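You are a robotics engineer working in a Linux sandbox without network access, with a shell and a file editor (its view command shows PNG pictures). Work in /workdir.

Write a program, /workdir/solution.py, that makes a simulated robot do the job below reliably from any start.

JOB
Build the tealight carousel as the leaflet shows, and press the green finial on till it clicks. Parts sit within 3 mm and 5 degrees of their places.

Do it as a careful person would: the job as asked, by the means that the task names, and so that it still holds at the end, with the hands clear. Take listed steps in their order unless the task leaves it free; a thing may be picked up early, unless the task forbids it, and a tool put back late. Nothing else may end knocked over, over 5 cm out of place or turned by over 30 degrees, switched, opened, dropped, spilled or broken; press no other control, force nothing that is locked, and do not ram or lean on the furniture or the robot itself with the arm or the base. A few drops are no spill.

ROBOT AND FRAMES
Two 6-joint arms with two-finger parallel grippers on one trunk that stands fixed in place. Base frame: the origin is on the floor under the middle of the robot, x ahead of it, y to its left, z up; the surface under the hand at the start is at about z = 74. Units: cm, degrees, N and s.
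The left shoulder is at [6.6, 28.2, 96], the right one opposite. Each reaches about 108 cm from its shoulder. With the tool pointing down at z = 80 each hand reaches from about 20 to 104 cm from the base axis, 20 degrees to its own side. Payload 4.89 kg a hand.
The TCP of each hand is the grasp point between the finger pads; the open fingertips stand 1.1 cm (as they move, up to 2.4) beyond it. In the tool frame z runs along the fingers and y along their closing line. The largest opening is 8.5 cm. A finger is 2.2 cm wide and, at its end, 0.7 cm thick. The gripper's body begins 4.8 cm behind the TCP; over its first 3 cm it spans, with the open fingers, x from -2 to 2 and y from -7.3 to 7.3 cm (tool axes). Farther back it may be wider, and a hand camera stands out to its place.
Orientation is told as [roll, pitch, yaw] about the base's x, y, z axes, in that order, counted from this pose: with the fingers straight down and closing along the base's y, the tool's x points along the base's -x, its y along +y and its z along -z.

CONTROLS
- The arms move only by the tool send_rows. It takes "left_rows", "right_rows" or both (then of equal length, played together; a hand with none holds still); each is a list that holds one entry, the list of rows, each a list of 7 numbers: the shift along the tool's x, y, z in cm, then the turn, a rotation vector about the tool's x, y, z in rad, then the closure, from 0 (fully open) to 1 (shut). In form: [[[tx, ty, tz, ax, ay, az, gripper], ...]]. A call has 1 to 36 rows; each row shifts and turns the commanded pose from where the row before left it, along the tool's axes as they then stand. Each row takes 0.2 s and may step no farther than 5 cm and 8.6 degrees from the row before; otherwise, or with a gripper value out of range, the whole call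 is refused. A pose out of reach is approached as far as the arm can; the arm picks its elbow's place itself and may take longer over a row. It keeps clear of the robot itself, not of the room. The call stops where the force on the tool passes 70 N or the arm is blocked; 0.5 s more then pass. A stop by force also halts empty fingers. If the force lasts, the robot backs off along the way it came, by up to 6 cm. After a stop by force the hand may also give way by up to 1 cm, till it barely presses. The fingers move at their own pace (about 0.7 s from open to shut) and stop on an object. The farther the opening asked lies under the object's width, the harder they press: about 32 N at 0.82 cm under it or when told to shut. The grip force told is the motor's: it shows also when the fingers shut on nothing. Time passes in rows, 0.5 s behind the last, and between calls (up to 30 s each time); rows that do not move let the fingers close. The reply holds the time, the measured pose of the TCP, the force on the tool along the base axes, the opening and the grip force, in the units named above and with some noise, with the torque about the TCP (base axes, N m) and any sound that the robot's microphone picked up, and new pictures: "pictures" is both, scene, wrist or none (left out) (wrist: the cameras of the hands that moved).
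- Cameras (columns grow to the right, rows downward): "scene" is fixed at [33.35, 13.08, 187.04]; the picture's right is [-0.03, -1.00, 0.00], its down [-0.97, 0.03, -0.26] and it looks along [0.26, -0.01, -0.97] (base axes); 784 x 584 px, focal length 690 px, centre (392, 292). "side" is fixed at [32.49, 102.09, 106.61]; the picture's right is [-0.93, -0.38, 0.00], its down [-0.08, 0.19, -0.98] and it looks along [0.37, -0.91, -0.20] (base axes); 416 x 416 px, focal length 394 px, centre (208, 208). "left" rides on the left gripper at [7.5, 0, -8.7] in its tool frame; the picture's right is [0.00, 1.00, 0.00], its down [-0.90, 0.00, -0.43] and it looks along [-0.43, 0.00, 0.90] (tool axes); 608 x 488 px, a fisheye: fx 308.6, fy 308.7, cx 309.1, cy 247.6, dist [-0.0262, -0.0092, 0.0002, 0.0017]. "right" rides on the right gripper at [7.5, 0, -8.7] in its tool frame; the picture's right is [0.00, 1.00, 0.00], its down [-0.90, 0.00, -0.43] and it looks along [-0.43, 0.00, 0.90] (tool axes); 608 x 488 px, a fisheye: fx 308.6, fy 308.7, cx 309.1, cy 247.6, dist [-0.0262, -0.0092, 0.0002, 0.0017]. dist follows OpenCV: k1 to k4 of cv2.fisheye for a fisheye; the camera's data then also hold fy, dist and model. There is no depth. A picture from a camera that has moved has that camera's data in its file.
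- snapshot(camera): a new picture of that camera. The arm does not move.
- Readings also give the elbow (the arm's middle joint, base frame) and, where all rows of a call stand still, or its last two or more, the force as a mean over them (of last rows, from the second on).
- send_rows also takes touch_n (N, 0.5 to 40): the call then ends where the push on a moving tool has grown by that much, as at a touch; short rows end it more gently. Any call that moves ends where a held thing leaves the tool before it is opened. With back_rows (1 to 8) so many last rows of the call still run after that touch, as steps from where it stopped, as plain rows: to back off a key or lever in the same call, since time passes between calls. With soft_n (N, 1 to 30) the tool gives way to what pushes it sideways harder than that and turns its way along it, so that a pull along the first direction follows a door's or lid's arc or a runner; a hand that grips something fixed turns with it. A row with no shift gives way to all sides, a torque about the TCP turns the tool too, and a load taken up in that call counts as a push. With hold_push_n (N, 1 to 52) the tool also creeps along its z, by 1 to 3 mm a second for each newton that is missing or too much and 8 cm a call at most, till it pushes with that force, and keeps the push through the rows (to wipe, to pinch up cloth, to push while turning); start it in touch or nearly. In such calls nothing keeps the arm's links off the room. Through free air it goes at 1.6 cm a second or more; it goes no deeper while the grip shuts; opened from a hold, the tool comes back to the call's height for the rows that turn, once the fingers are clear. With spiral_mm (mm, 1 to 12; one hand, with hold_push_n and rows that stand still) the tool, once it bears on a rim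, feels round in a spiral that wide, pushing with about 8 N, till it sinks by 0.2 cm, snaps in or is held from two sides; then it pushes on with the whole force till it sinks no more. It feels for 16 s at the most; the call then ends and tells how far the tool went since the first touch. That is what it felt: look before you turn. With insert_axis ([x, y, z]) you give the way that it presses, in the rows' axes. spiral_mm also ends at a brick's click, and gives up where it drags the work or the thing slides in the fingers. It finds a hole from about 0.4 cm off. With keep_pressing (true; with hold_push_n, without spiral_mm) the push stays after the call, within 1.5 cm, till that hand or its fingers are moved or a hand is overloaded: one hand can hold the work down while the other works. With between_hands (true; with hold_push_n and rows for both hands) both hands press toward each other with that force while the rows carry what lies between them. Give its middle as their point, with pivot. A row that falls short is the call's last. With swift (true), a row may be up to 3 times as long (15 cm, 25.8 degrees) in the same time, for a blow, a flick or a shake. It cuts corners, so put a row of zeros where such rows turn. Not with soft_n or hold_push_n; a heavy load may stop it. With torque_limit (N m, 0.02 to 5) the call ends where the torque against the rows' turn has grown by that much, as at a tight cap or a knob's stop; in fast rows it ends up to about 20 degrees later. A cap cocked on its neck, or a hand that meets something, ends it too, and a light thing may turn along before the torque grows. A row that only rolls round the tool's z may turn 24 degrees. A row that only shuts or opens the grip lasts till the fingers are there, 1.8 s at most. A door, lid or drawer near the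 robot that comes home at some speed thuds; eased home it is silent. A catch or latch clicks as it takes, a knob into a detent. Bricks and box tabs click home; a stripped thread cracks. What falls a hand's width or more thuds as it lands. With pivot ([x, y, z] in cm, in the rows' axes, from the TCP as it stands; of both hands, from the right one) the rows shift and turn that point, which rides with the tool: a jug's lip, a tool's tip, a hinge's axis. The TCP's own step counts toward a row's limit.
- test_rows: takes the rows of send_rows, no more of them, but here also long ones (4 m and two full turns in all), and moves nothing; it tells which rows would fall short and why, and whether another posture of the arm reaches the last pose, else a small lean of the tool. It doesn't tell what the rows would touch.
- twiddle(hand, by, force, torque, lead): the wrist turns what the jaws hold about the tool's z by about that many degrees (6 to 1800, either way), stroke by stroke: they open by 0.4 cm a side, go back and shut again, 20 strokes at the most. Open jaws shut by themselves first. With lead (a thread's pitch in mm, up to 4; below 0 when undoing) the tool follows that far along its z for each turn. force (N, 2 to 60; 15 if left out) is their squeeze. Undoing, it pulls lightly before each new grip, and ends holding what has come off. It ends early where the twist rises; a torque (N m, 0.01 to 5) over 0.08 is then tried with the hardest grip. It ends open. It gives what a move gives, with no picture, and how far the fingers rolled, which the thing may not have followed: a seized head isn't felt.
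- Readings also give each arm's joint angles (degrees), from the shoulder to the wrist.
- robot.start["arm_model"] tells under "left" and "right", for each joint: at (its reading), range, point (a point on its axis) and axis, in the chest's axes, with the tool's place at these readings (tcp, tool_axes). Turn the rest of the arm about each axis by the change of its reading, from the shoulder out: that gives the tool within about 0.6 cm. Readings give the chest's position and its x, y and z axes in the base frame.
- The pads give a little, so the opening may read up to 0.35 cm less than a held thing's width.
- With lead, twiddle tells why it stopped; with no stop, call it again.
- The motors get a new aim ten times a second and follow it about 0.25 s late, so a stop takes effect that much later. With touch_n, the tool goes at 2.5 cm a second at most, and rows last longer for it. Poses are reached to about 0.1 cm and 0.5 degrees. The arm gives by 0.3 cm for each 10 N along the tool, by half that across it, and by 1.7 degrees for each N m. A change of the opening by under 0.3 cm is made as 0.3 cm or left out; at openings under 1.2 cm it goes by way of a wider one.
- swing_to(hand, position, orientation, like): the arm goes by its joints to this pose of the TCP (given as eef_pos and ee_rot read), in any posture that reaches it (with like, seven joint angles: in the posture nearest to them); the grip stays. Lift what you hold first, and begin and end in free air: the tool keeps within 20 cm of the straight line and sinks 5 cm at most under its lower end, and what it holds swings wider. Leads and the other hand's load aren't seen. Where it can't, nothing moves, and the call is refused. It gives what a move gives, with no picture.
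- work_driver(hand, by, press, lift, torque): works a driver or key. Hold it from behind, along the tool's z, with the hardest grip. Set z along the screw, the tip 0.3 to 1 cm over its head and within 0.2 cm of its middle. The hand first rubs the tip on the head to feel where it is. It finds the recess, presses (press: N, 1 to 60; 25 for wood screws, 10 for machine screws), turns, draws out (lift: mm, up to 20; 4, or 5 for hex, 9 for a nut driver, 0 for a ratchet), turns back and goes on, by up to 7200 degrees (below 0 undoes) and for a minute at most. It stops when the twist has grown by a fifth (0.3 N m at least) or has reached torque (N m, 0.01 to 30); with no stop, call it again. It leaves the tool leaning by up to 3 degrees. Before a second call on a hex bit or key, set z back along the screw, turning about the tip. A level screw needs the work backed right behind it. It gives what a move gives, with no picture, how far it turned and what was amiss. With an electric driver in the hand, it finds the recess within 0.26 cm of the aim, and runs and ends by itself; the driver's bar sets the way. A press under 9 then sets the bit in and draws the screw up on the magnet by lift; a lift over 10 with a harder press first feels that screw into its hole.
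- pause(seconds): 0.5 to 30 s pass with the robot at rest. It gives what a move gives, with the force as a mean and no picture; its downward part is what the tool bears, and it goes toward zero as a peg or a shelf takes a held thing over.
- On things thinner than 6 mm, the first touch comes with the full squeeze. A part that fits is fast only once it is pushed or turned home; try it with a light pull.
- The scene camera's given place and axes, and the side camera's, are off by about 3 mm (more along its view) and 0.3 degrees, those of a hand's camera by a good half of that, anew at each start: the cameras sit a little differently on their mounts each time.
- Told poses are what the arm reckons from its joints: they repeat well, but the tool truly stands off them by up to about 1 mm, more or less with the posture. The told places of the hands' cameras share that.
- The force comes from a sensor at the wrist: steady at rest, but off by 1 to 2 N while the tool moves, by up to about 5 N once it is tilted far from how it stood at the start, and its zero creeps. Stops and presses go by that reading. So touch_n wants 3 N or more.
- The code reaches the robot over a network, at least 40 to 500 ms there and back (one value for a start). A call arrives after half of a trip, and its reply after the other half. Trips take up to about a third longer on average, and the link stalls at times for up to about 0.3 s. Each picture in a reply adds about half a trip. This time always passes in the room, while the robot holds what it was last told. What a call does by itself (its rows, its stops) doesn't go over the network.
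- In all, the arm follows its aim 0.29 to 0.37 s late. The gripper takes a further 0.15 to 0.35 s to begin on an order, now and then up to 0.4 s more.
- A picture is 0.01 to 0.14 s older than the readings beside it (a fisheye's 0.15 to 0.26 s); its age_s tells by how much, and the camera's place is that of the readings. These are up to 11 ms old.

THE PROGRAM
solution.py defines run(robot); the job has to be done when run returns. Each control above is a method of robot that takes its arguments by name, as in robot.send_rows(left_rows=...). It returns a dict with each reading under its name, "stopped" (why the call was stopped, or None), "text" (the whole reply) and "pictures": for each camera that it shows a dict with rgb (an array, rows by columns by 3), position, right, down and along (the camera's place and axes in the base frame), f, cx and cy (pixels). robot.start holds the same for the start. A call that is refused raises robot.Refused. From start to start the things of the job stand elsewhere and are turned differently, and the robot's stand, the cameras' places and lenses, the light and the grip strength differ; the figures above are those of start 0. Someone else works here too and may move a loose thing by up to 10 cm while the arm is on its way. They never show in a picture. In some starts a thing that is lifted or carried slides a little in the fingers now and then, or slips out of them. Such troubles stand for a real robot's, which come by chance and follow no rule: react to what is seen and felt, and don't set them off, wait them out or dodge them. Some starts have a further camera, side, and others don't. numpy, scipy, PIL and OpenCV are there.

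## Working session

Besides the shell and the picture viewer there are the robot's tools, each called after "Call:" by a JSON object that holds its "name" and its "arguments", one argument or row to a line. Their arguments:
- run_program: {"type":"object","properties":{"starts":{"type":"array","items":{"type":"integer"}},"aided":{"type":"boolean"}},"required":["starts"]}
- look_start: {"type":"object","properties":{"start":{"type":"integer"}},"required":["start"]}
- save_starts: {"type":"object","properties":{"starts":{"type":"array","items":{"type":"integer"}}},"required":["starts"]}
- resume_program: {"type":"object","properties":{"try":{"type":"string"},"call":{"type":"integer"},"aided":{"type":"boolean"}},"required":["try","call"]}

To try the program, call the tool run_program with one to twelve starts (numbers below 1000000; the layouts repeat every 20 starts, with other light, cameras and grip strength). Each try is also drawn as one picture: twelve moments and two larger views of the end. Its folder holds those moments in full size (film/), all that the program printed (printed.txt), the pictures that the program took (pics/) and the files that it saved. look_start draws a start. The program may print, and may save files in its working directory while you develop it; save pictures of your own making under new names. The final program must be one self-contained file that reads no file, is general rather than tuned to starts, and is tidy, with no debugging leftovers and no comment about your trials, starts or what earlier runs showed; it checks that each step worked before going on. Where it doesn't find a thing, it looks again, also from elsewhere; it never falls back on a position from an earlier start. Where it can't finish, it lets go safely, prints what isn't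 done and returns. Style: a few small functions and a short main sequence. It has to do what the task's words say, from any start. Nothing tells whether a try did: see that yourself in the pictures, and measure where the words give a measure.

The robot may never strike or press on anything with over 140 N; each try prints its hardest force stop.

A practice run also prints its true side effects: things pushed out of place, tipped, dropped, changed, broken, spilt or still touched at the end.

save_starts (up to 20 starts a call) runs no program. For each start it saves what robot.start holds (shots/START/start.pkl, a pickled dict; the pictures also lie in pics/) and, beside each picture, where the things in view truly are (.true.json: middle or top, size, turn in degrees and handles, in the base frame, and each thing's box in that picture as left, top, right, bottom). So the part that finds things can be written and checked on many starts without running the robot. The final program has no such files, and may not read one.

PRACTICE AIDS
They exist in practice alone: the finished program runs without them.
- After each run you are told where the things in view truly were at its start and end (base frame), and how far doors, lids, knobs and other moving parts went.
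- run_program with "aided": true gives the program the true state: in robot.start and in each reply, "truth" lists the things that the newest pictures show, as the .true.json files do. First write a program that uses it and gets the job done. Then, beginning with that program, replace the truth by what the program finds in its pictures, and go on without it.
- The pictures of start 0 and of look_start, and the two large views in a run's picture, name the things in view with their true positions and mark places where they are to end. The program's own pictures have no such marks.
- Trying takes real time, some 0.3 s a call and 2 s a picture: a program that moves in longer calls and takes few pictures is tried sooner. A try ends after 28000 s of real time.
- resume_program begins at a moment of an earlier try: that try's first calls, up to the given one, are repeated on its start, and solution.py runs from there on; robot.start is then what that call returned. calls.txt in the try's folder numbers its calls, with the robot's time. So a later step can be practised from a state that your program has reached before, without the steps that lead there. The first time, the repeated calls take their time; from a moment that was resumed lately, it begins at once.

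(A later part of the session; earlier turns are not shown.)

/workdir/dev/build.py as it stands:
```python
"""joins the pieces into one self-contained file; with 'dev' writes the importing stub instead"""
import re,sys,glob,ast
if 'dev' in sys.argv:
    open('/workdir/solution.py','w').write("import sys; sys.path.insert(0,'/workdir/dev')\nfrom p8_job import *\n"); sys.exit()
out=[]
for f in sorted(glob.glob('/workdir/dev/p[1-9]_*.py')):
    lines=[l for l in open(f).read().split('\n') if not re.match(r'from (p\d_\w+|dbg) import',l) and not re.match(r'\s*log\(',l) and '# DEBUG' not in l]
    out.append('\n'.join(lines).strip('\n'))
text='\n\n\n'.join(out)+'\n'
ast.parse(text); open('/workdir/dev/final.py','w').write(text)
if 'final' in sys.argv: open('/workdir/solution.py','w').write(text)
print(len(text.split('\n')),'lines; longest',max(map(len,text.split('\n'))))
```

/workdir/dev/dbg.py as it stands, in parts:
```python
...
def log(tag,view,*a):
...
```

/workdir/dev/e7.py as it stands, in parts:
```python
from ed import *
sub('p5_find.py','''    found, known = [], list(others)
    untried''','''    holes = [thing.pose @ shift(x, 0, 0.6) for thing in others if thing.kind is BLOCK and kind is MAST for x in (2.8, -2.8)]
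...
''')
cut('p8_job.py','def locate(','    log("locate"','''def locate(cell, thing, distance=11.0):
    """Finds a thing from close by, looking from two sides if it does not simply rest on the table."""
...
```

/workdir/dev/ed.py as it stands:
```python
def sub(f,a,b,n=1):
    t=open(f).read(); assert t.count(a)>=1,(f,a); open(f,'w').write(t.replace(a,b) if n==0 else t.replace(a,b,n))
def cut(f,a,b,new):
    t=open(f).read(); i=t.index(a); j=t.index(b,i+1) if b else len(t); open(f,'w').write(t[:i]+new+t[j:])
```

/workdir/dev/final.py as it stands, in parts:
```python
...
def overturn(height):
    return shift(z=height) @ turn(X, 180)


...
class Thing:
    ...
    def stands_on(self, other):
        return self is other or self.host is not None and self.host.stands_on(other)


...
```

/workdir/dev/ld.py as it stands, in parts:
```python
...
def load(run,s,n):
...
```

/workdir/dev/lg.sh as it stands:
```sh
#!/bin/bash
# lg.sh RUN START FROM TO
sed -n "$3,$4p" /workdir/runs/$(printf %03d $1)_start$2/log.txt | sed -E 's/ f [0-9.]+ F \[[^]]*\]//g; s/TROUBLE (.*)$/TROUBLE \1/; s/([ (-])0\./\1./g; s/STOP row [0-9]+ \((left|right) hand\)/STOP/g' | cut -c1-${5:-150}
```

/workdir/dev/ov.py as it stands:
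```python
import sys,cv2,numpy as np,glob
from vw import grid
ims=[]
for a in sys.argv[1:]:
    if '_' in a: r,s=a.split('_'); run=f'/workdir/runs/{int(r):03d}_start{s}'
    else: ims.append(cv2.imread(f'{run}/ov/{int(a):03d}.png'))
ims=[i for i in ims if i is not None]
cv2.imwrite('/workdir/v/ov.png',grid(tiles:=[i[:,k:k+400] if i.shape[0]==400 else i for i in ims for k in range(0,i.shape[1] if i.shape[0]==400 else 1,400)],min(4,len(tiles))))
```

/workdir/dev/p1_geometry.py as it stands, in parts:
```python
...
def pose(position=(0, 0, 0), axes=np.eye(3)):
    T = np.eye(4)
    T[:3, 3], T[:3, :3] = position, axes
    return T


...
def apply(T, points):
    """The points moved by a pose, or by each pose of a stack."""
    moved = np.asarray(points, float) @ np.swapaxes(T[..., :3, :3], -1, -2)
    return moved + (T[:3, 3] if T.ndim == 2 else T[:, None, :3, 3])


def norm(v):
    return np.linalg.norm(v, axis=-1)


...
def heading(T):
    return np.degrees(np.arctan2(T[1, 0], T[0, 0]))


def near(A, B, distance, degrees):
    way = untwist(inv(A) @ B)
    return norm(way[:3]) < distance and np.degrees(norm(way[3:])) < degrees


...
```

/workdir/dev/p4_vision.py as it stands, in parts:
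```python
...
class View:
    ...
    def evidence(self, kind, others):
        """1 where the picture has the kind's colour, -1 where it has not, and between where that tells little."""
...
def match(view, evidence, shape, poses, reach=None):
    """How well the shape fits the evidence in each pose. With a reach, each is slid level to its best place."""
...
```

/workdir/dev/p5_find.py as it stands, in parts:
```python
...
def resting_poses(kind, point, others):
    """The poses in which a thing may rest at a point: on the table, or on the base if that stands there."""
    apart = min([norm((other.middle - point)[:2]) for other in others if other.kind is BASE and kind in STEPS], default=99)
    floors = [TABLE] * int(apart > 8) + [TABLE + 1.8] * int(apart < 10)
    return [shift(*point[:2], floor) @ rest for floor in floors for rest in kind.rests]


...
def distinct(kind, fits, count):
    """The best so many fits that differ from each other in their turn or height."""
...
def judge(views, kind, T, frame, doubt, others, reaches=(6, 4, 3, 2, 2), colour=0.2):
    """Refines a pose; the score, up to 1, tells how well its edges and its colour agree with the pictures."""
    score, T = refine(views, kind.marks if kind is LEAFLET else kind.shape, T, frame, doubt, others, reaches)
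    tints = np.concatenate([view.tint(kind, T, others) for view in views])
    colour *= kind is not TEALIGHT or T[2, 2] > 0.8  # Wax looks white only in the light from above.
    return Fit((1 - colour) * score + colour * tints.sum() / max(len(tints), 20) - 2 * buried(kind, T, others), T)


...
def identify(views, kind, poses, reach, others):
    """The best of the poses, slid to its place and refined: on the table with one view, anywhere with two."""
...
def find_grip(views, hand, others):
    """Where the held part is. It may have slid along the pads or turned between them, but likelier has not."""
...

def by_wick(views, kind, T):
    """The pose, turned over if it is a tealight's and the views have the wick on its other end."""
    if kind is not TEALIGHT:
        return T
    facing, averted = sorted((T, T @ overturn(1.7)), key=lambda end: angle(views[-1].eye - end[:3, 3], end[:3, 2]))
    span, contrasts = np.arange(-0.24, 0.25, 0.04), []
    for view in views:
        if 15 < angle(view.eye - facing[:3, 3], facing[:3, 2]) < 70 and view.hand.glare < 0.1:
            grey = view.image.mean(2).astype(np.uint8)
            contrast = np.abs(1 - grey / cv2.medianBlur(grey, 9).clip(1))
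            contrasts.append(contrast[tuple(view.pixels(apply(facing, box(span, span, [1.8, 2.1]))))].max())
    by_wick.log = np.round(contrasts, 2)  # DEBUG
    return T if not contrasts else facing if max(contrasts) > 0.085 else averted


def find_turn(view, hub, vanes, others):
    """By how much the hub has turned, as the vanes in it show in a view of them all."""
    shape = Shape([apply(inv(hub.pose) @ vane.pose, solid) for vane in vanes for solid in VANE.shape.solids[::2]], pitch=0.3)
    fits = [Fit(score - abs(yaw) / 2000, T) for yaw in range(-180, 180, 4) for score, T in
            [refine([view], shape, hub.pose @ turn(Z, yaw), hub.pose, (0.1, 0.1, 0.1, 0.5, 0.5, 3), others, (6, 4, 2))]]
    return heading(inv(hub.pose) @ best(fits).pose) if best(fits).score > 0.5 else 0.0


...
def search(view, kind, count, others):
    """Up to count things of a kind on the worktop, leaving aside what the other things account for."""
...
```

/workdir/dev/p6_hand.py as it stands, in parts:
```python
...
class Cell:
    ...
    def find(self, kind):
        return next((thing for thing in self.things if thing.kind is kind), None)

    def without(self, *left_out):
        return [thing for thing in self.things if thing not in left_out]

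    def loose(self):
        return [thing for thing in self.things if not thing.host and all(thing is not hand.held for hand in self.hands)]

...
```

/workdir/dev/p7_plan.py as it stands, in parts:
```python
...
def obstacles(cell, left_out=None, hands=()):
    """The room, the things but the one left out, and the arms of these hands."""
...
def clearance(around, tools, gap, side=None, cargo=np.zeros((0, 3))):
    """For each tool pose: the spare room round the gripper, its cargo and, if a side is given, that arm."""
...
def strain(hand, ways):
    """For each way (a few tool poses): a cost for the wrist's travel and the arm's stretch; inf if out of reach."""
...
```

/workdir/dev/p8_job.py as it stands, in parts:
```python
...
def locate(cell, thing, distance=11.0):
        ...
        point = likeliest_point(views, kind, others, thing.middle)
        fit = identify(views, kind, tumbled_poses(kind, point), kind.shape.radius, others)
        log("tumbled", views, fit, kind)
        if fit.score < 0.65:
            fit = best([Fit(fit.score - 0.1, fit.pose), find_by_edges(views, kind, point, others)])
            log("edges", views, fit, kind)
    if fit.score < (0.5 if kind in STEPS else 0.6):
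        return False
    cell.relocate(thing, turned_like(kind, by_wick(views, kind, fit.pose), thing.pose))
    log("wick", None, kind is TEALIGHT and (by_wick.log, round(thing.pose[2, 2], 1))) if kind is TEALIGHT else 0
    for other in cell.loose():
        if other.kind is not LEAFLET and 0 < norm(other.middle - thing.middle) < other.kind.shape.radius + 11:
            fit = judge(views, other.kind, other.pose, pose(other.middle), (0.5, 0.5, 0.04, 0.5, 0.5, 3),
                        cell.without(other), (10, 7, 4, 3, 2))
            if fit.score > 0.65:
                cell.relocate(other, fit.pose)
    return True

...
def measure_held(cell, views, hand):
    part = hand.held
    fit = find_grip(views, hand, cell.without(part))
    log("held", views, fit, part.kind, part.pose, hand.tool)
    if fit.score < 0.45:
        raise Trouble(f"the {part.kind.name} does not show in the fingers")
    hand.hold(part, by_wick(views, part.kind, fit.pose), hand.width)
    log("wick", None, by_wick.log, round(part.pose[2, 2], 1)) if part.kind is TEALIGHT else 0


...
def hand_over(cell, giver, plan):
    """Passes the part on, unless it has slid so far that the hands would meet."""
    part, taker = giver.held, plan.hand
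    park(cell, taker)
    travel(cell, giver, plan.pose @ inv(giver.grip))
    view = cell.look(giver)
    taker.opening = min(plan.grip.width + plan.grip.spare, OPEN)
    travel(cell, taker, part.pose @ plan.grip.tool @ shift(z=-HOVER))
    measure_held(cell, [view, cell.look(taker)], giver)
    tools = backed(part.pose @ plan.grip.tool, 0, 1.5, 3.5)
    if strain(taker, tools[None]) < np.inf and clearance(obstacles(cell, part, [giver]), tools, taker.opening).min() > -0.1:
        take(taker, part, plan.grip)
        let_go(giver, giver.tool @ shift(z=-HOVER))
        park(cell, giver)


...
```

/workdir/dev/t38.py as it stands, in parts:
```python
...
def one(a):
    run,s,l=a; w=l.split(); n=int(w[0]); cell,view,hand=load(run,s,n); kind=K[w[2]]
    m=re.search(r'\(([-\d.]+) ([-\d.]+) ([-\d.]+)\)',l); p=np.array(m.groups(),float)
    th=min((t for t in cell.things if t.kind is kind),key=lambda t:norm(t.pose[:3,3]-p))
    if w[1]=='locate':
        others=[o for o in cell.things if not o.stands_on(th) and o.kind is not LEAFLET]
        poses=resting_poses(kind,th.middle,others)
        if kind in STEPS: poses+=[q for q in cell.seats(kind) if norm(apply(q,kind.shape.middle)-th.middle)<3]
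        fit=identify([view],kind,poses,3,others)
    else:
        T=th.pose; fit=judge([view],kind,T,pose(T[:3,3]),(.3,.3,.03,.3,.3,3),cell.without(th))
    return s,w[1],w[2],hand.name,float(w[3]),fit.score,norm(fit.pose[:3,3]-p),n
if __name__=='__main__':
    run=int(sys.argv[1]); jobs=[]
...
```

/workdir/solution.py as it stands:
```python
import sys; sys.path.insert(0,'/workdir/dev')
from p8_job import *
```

```bash
cd /workdir/dev
grep -n -B9 -A9 "does not sit right" ../runs/026_start297/log.txt | cut -c1-170; echo; grep -B6 -A5 "hub is not where" ../runs/026_start240/log.txt | cut -c1-170; python st.py 26
```

```text
221-221 measure hub 0.93 (62.72 10.77 88.68) yaw 60.7 tilt 1.1 d [ 0.03  0.11 -0.02]
222-222 measure base 0.91 (62.71 10.77 73.94) yaw 0.8 tilt 0.1 d [ 0.03  0.03 -0.  ]
223-223 measure hub 0.97 (62.76 10.75 88.69) yaw 60.3 tilt 0.3 d [ 0.01 -0.04  0.01]
224-224 side hub 0.89 (62.70 10.73 88.70) yaw 60.3 tilt 0.3 d [-0.06 -0.02  0.01]
225-225 held vane 0.77 d 0.09 -0.02 -0.09 | 0.1 2.4 0.5
226-226 in right t=1050.1 gap 0.81 f 41.2 F [0.0, 0.9, 1.4] STOP row 10 (right hand): touch  0.01 0.03 0.08 | 0.0 -0.1 -0.1
227-227 measure vane 0.13 (60.92 10.69 91.40) yaw 179.9 tilt 0.1 d [-0.02 -0.    0.1 ]
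228-228 locate vane 0.54 (53.52 7.95 78.60) yaw 81.9 tilt 0.1
229-229 tumbled vane 0.89 (52.53 20.91 75.86) yaw -79.0 tilt 32.5
230:230 TROUBLE left t=1041.6 gap 8.51 f 0.1 F [1.6, -0.1, -0.9] at [ 33.  58. 106.] right t=1063.4 gap 8.51 f 0.1 F [-0.2, 0.2, 1.6] at [ 59.   8. 101.] the vane does no
231-231 measure base 0.89 (62.73 10.79 73.96) yaw 1.0 tilt 0.2 d [0.02 0.01 0.03]
232-232 measure vane 0.87 (63.71 12.46 91.31) yaw 60.7 tilt 2.8 d [ 0.07 -0.03  0.  ]
233-233 measure vane 0.90 (61.81 12.40 91.32) yaw 120.5 tilt 2.2 d [-0.03 -0.05  0.04]
234-234 measure vane 0.95 (63.75 9.18 91.30) yaw -59.8 tilt 2.3 d [-0.03 -0.03 -0.  ]
235-235 measure vane 0.94 (64.65 10.79 91.28) yaw 0.7 tilt 1.8 d [ 0.   -0.11 -0.07]
236-236 measure vane 0.89 (61.90 9.13 91.30) yaw -119.7 tilt 1.4 d [ 0.   -0.11 -0.  ]
237-237 install vane 5 t=1071.7
238-238 locate vane 0.69 (52.95 21.03 76.80) yaw -81.2 tilt 0.2
239-239 tumbled vane 0.87 (52.51 20.89 75.86) yaw -78.9 tilt 33.0

106 install hub 0 t=385.6
107 moved []
108 survey {}
109 locate hub 0.92 (37.76 13.48 73.98) yaw 63.4 tilt 0.2
110 pick 0.8 left w 5.8 final True tilt 0 in-part 0 at [38. 13. 74.]
111 measure hub 0.17 (38.83 15.18 73.98) yaw 13.4 tilt 0.1 d [1.07 1.7  0.  ]
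112 TROUBLE left t=402.6 gap 7.2 f 0.1 F [0.3, -0.4, -0.1] at [38. 14. 81.] right t=372.1 gap 8.51 f 0.0 F [0.2, -0.1, 0.1] at [ 33. -58. 106.] the hub is not where it wa
113 measure base 0.87 (63.64 7.68 74.00) yaw 3.3 tilt 0.8 d [-0.05 -0.03 -0.02]
114 measure tealight 0.98 (58.66 12.01 75.74) yaw 4.0 tilt 1.3 d [-0.   -0.03  0.01]
115 measure tealight 0.84 (68.07 12.64 75.75) yaw -12.4 tilt 1.8 d [0.01 0.02 0.01]
116 measure tealight 0.98 (59.22 2.71 75.86) yaw -13.1 tilt 1.9 d [ 0.03 -0.02  0.01]
117 measure tealight 0.72 (68.57 3.23 75.88) yaw -10.5 tilt 1.7 d [ 0.01 -0.01  0.01]
tealight 15 stop -0.03 0.02 0.15 seated 0.00 0.00 0.00 SHORT ['275#45:0.04']
mast 4 stop 0.10 0.14 0.18 seated -0.00 0.00 -0.00 SHORT []
spindle 4 stop 0.07 0.11 0.13 seated 0.00 0.00 0.00 SHORT []
hub 4 stop -0.02 -0.01 0.06 seated 0.00 0.00 0.00 SHORT []
vane 24 stop -0.12 -0.03 0.05 seated -0.00 0.00 -0.00 SHORT ['297#226:0.08']
finial 4 stop 0.01 0.02 0.04 seated 0.00 0.00 0.00 SHORT []
held finial .80 | held hub .96 | held mast .81 | held spindle .81 | held tealight .80 | held vane .83 .61@240#157 | locate base .92 | locate finial .96 | locate hub .92 | locate mast .74 | locate spindle .90 | locate tealight .87 | locate vane .91 .54@297#228 | measure base .89 | measure finial .91 | measure hub .95 .17@240#111 | measure mast .81 | measure spindle .90 | measure tealight .91 | measure vane .88 .13@297#227 .52@240#269 .53@297#285 .57@275#185 | side base .81 | side hub .94 | side mast .68 .60@297#81 | side spindle .95 | tumbled vane .88
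```

```bash
cd /workdir/dev
python ov.py 26_297 225 227 228 229 26_240 109 111; grep -n "10[45][0-9]\.[0-9]" ../runs/026_start297/calls.txt | tail -12 | cut -c1-260
```

```text
531:531 1042.5 s send_rows
532:532 1044.6 s send_rows
533:533 1047.5 s send_rows
534:534 1050.1 s send_rows
535:535 1051.0 s send_rows
536:536 1052.3 s send_rows
537:537 1054.2 s send_rows
538:538 1055.3 s send_rows
539:539 1055.6 s test_rows
540:540 1058.1 s send_rows
541:541 1059.2 s send_rows
542:542 1059.8 s test_rows
```

View /workdir/v/ov.png

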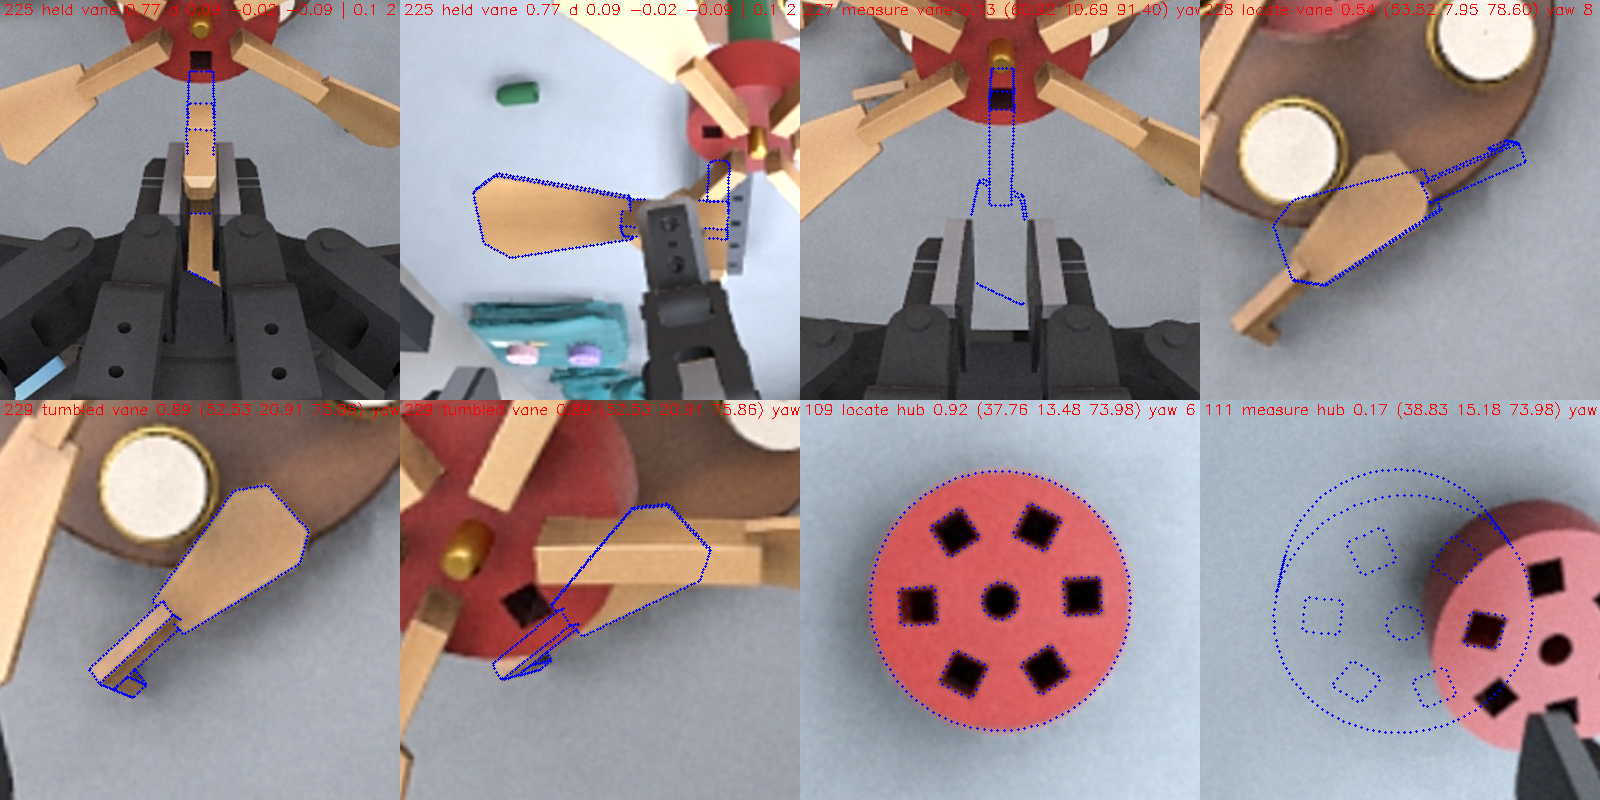

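```bash
cd /workdir/dev
./lg.sh 26 297 196 227 170
```

```text
196 seated .09 .04 -.00 | .4 2.6 -.1
197 install vane 5 t=904.3
198 locate vane .92 (71.59 -42.59 74.44) yaw 170.2 tilt 90.4
199 pick 5.9 right w .2 final False tilt 30 in-part 119 at [ 72. -43.  74.]
200 measure vane .95 (71.63 -42.65 74.44) yaw 170.3 tilt 90.2 d [ .04 -.06 -.01]
201 taken right t=926.1 gap .23 err -.04 .01 .05 | .2 .0 .2
202 handover 2.2 left w .78 final True tilt 58 in-part 10 at [ 46. -20.  80.]
203 held vane .90 d .13 -.02 -.11 | -.1 .3 .1
204 taken left t=951.3 gap .81 err .02 .04 .06 | .0 -.3 -.0
205 TROUBLE left t=966.2 gap .0 STOP: the he at [ 54.  -1. 102.] heard: thud right t=961.0 gap 1.4 at [ 33. -58. 106.] the vane slipped out of the left hand  
206 measure base .88 (62.66 10.75 73.93) yaw 1.2 tilt .1 d [-.12 -.03 -.02]
207 measure vane .66 (63.61 12.35 91.31) yaw 60.6 tilt 2.9 d [-.02  .01  .01]
208 measure vane .87 (61.80 12.30 91.32) yaw 120.4 tilt 1.6 d [ .1  -.   -.01]
209 measure vane .76 (63.75 9.06 91.25) yaw -59.8 tilt 3.2 d [0.02 .06 .01]
210 measure vane .80 (64.61 10.80 91.30) yaw .2 tilt 2.2 d [0.1  .15 .06]
211 measure vane .91 (61.86 9.09 91.28) yaw -119.6 tilt 1.6 d [0.06 .13 .02]
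212 install vane 5 t=970.4
213 locate vane .75 (49.49 .59 74.42) yaw -85.3 tilt 89.9
214 pick 5.5 left w .2 final False tilt 30 in-part 61 at [49.  1. 74.]
215 measure vane .74 (49.52 .61 74.41) yaw -85.2 tilt 89.7 d [ .04  .01 -.02]
216 taken left t=988.6 gap .23 err .00 .01 -.02 | .1 .1 -.0
217 handover 1.5 right w .78 final True tilt 32 in-part 10 at [ 46. -22.  80.]
218 held vane .64 d -.10 -.02 .03 | .7 .1 .3
219 taken right t=1008.5 gap .81 err -.01 .05 .05 | .2 .4 -.1
220 measure base .92 (62.68 10.74 73.95) yaw .9 tilt .1 d [-.04  .03 -.02]
221 measure hub .93 (62.72 10.77 88.68) yaw 60.7 tilt 1.1 d [ .03  .11 -.02]
222 measure base .91 (62.71 10.77 73.94) yaw .8 tilt .1 d [ .03  .03 -.  ]
223 measure hub .97 (62.76 10.75 88.69) yaw 60.3 tilt .3 d [ .01 -.04  .01]
224 side hub .89 (62.70 10.73 88.70) yaw 60.3 tilt .3 d [-.06 -.02  .01]
225 held vane .77 d .09 -.02 -.09 | .1 2.4 .5
226 in right t=1050.1 gap .81 STOP: touch  .01 .03 .08 | .0 -.1 -.1
227 measure vane .13 (60.92 10.69 91.40) yaw 179.9 tilt .1 d [-.02 -.    .1 ]
```

```bash
cd /workdir/dev
python ov.py 26_297 213 215 218; cat > /tmp/t.py <<'EOF'
import sys; sys.path.insert(0,'/workdir/dev')
from ld import *
cell,view,hand=load(26,297,213); th=[t for t in cell.loose() if t.kind is VANE][0]; print(th.middle)
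others=[o for o in cell.things if not o.stands_on(th) and o.kind is not LEAFLET]
poses=resting_poses(VANE,th.middle,others); ev=view.evidence(VANE,others)
M=match(view,ev,VANE.marks,poses,3)
for f in distinct(VANE,M,8):
    g=judge([view],VANE,f.pose,pose(apply(f.pose,VANE.shape.middle)),FLAT,others,(6,4,3,2,2),.5)
    print(round(f.score,2),f.pose[2,:3],round(heading(f.pose)),round(g.score,2),round(match(view,ev,VANE.marks,[g.pose])[0].score,2))
for r in VANE.rests[::36]: print(r[2])
EOF
python /tmp/t.py
```

```text
[53.19 -5.19 75.  ]
0.68 [0.14 0.99 0.  ] -88 0.76 0.74
0.66 [ 0.    0.21 -0.98] -90 0.59 0.71
0.62 [ 0.    0.75 -0.67] -90 0.54 0.63
0.6 [-0.2  -0.6   0.77] -84 0.59 0.66
0.57 [ 0.14 -0.99  0.  ] 88 0.59 0.6
0.57 [0. 0. 1.] -90 0.55 0.67
0.44 [-0.2  -0.6   0.77] 96 0.5 0.43
0.4 [ 0.    0.21 -0.98] 100 0.39 0.4
[0.14 0.99 0.   0.47]
[ 0.14 -0.99  0.    0.47]
[ 0.    0.75 -0.67  1.09]
[ 0.    0.21 -0.98  1.26]
[-0.2  -0.6   0.77  1.74]
[0.  0.  1.  2.8]
```

View /workdir/v/ov.png

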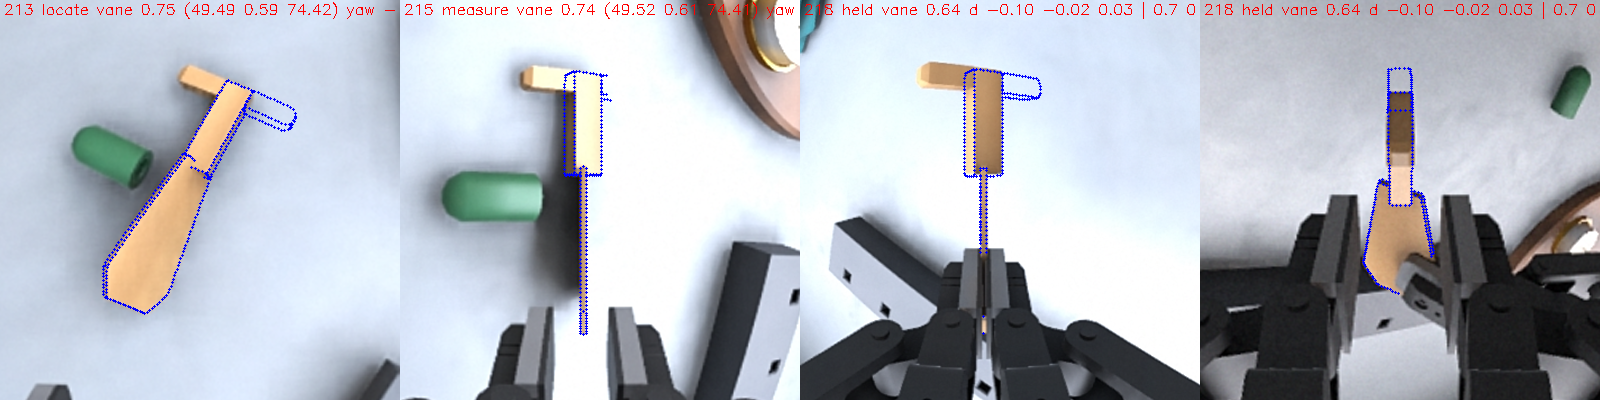

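```bash
cd /workdir/dev
cat > /tmp/e.py <<'EOF'
import sys; sys.path.insert(0,'/workdir/dev')
from ed import *
f='p5_find.py'
sub(f,'''def by_wick(views, kind, T):
    """The pose, turned over if it is a tealight's and the views have the wick on its other end."""
    if kind is not TEALIGHT:
        return T
''','''def by_wick(views, T):
    """A tealight's pose, turned over if the views have the wick on its other end."""
''')
sub(f,'''def find_turn(''','''def by_peg(views, T, others):
    """A vane's pose, rolled over if the views have the peg on its other side."""
    same, rolled = (judge(views, VANE, guess, guess, (0.05, 0.05, 0.05, 0.5, 0.5, 0.5), others, (3, 2)).score
                    for guess in (T, T @ overturn(1.2)))
    by_wick.log = np.round([same, rolled], 2)  # DEBUG
    return T @ overturn(1.2) if rolled > same + 0.05 else T


def right_way_up(views, kind, T, others):
    return by_wick(views, T) if kind is TEALIGHT else by_peg(views, T, others) if kind is VANE else T


def find_turn(''')
f='p8_job.py'
sub(f,'by_wick(views, kind, fit.pose)','right_way_up(views, kind, fit.pose, others)')
sub(f,'''    log("wick", None, kind is TEALIGHT and (by_wick.log, round(thing.pose[2, 2], 1))) if kind is TEALIGHT else 0''','''    log("wick" if kind is TEALIGHT else "peg", None, by_wick.log, round(thing.pose[2, 2], 1)) if kind in (TEALIGHT, VANE) else 0''')
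sub(f,'''    part = hand.held
    fit = find_grip(views, hand, cell.without(part))
''','''    part, others = hand.held, cell.without(hand.held)
    fit = find_grip(views, hand, others)
''')
sub(f,'by_wick(views, part.kind, fit.pose)','right_way_up(views, part.kind, fit.pose, others)')
sub(f,'''    log("wick", None, by_wick.log, round(part.pose[2, 2], 1)) if part.kind is TEALIGHT else 0''','''    log("wick" if part.kind is TEALIGHT else "peg", None, by_wick.log, round(part.pose[2, 2], 1)) if part.kind in (TEALIGHT, VANE) else 0''')
sub(f,'''    if strain(taker, tools[None]) < np.inf and clearance(obstacles(cell, part, [giver]), tools, taker.opening).min() > -0.1:
''','''    free = clearance(obstacles(cell, part, [giver]), tools, taker.opening).min() > -0.1
    if free and near(taker.tool, tools[-1], 10, 60) and strain(taker, tools[None]) < np.inf:
''')
EOF
python /tmp/e.py
cat > t39.py <<'EOF'
# peg-side check on logged vane views
import sys,re,glob
from ld import *
from multiprocessing import Pool
def one(a):
    run,s,l=a; w=l.split(); n=int(w[0]); cell,view,hand=load(run,s,n); views=cell.first+[view]
    if w[1]=='held':
        h=next(h for h in cell.hands if h.held); others=cell.without(h.held); T=find_grip(views,h,others).pose
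    else:
        p=np.array(re.search(r'\(([-\d.]+) ([-\d.]+) ([-\d.]+)\)',l).groups(),float)
        th=min((t for t in cell.loose() if t.kind is VANE),key=lambda t:norm(t.pose[:3,3]-p)); others=cell.without(th,cell.find(LEAFLET))
        T=identify(views,VANE,resting_poses(VANE,th.middle,others),3,others).pose
    by_peg(views,T,others); return by_wick.log[1]-by_wick.log[0],run,s,n,w[1],by_wick.log
if __name__=='__main__':
    jobs=[]
    for d in glob.glob('/workdir/runs/026_*')+glob.glob('/workdir/runs/024_*')[:6]:
        run,s=map(int,re.findall(r'\d+',d))
        jobs+=[(run,s,l) for l in open(d+'/log.txt') if l.split()[1] in ('locate','held') and l.split()[2]=='vane' and float(l.split()[3])>.5]
    R=sorted(Pool(2).map(one,jobs),key=lambda r:-r[0]); print(len(R))
    for r in R[:14]: print(r)
    print(np.percentile([r[0] for r in R],[10,50,90]))
EOF
time OMP_NUM_THREADS=1 python t39.py
```

```text
185
(np.float64(0.21000000000000008), 26, 297, 213, 'locate', array([0.72, 0.93]))
(np.float64(0.14), 26, 297, 225, 'held', array([0.79, 0.93]))
(np.float64(0.05999999999999994), 26, 297, 218, 'held', array([0.64, 0.7 ]))
(np.float64(0.010000000000000009), 26, 275, 193, 'held', array([0.76, 0.77]))
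(np.float64(-0.020000000000000018), 24, 39, 203, 'held', array([0.79, 0.77]))
(np.float64(-0.039999999999999925), 24, 37, 135, 'held', array([0.83, 0.79]))
(np.float64(-0.040000000000000036), 26, 297, 238, 'locate', array([0.55, 0.51]))
(np.float64(-0.040000000000000036), 26, 240, 140, 'held', array([0.65, 0.61]))
(np.float64(-0.04999999999999993), 24, 265, 147, 'held', array([0.86, 0.81]))
(np.float64(-0.04999999999999993), 24, 265, 169, 'held', array([0.84, 0.79]))
(np.float64(-0.050000000000000044), 26, 240, 214, 'held', array([0.88, 0.83]))
(np.float64(-0.050000000000000044), 24, 39, 118, 'held', array([0.79, 0.74]))
(np.float64(-0.05999999999999994), 24, 37, 203, 'held', array([0.87, 0.81]))
(np.float64(-0.06), 26, 297, 228, 'locate', array([0.5 , 0.44]))
[-0.25 -0.18 -0.07]
real	1m0.308s
user	1m55.062s
sys	0m0.574s
```

```bash
cd /workdir/dev; sed -i 's/if rolled > same + 0.05 else T/if rolled > same + 0.08 else T/' p5_find.py; python build.py; python -c "import final"; python build.py dev
```

```text
1759 lines; longest 137
```

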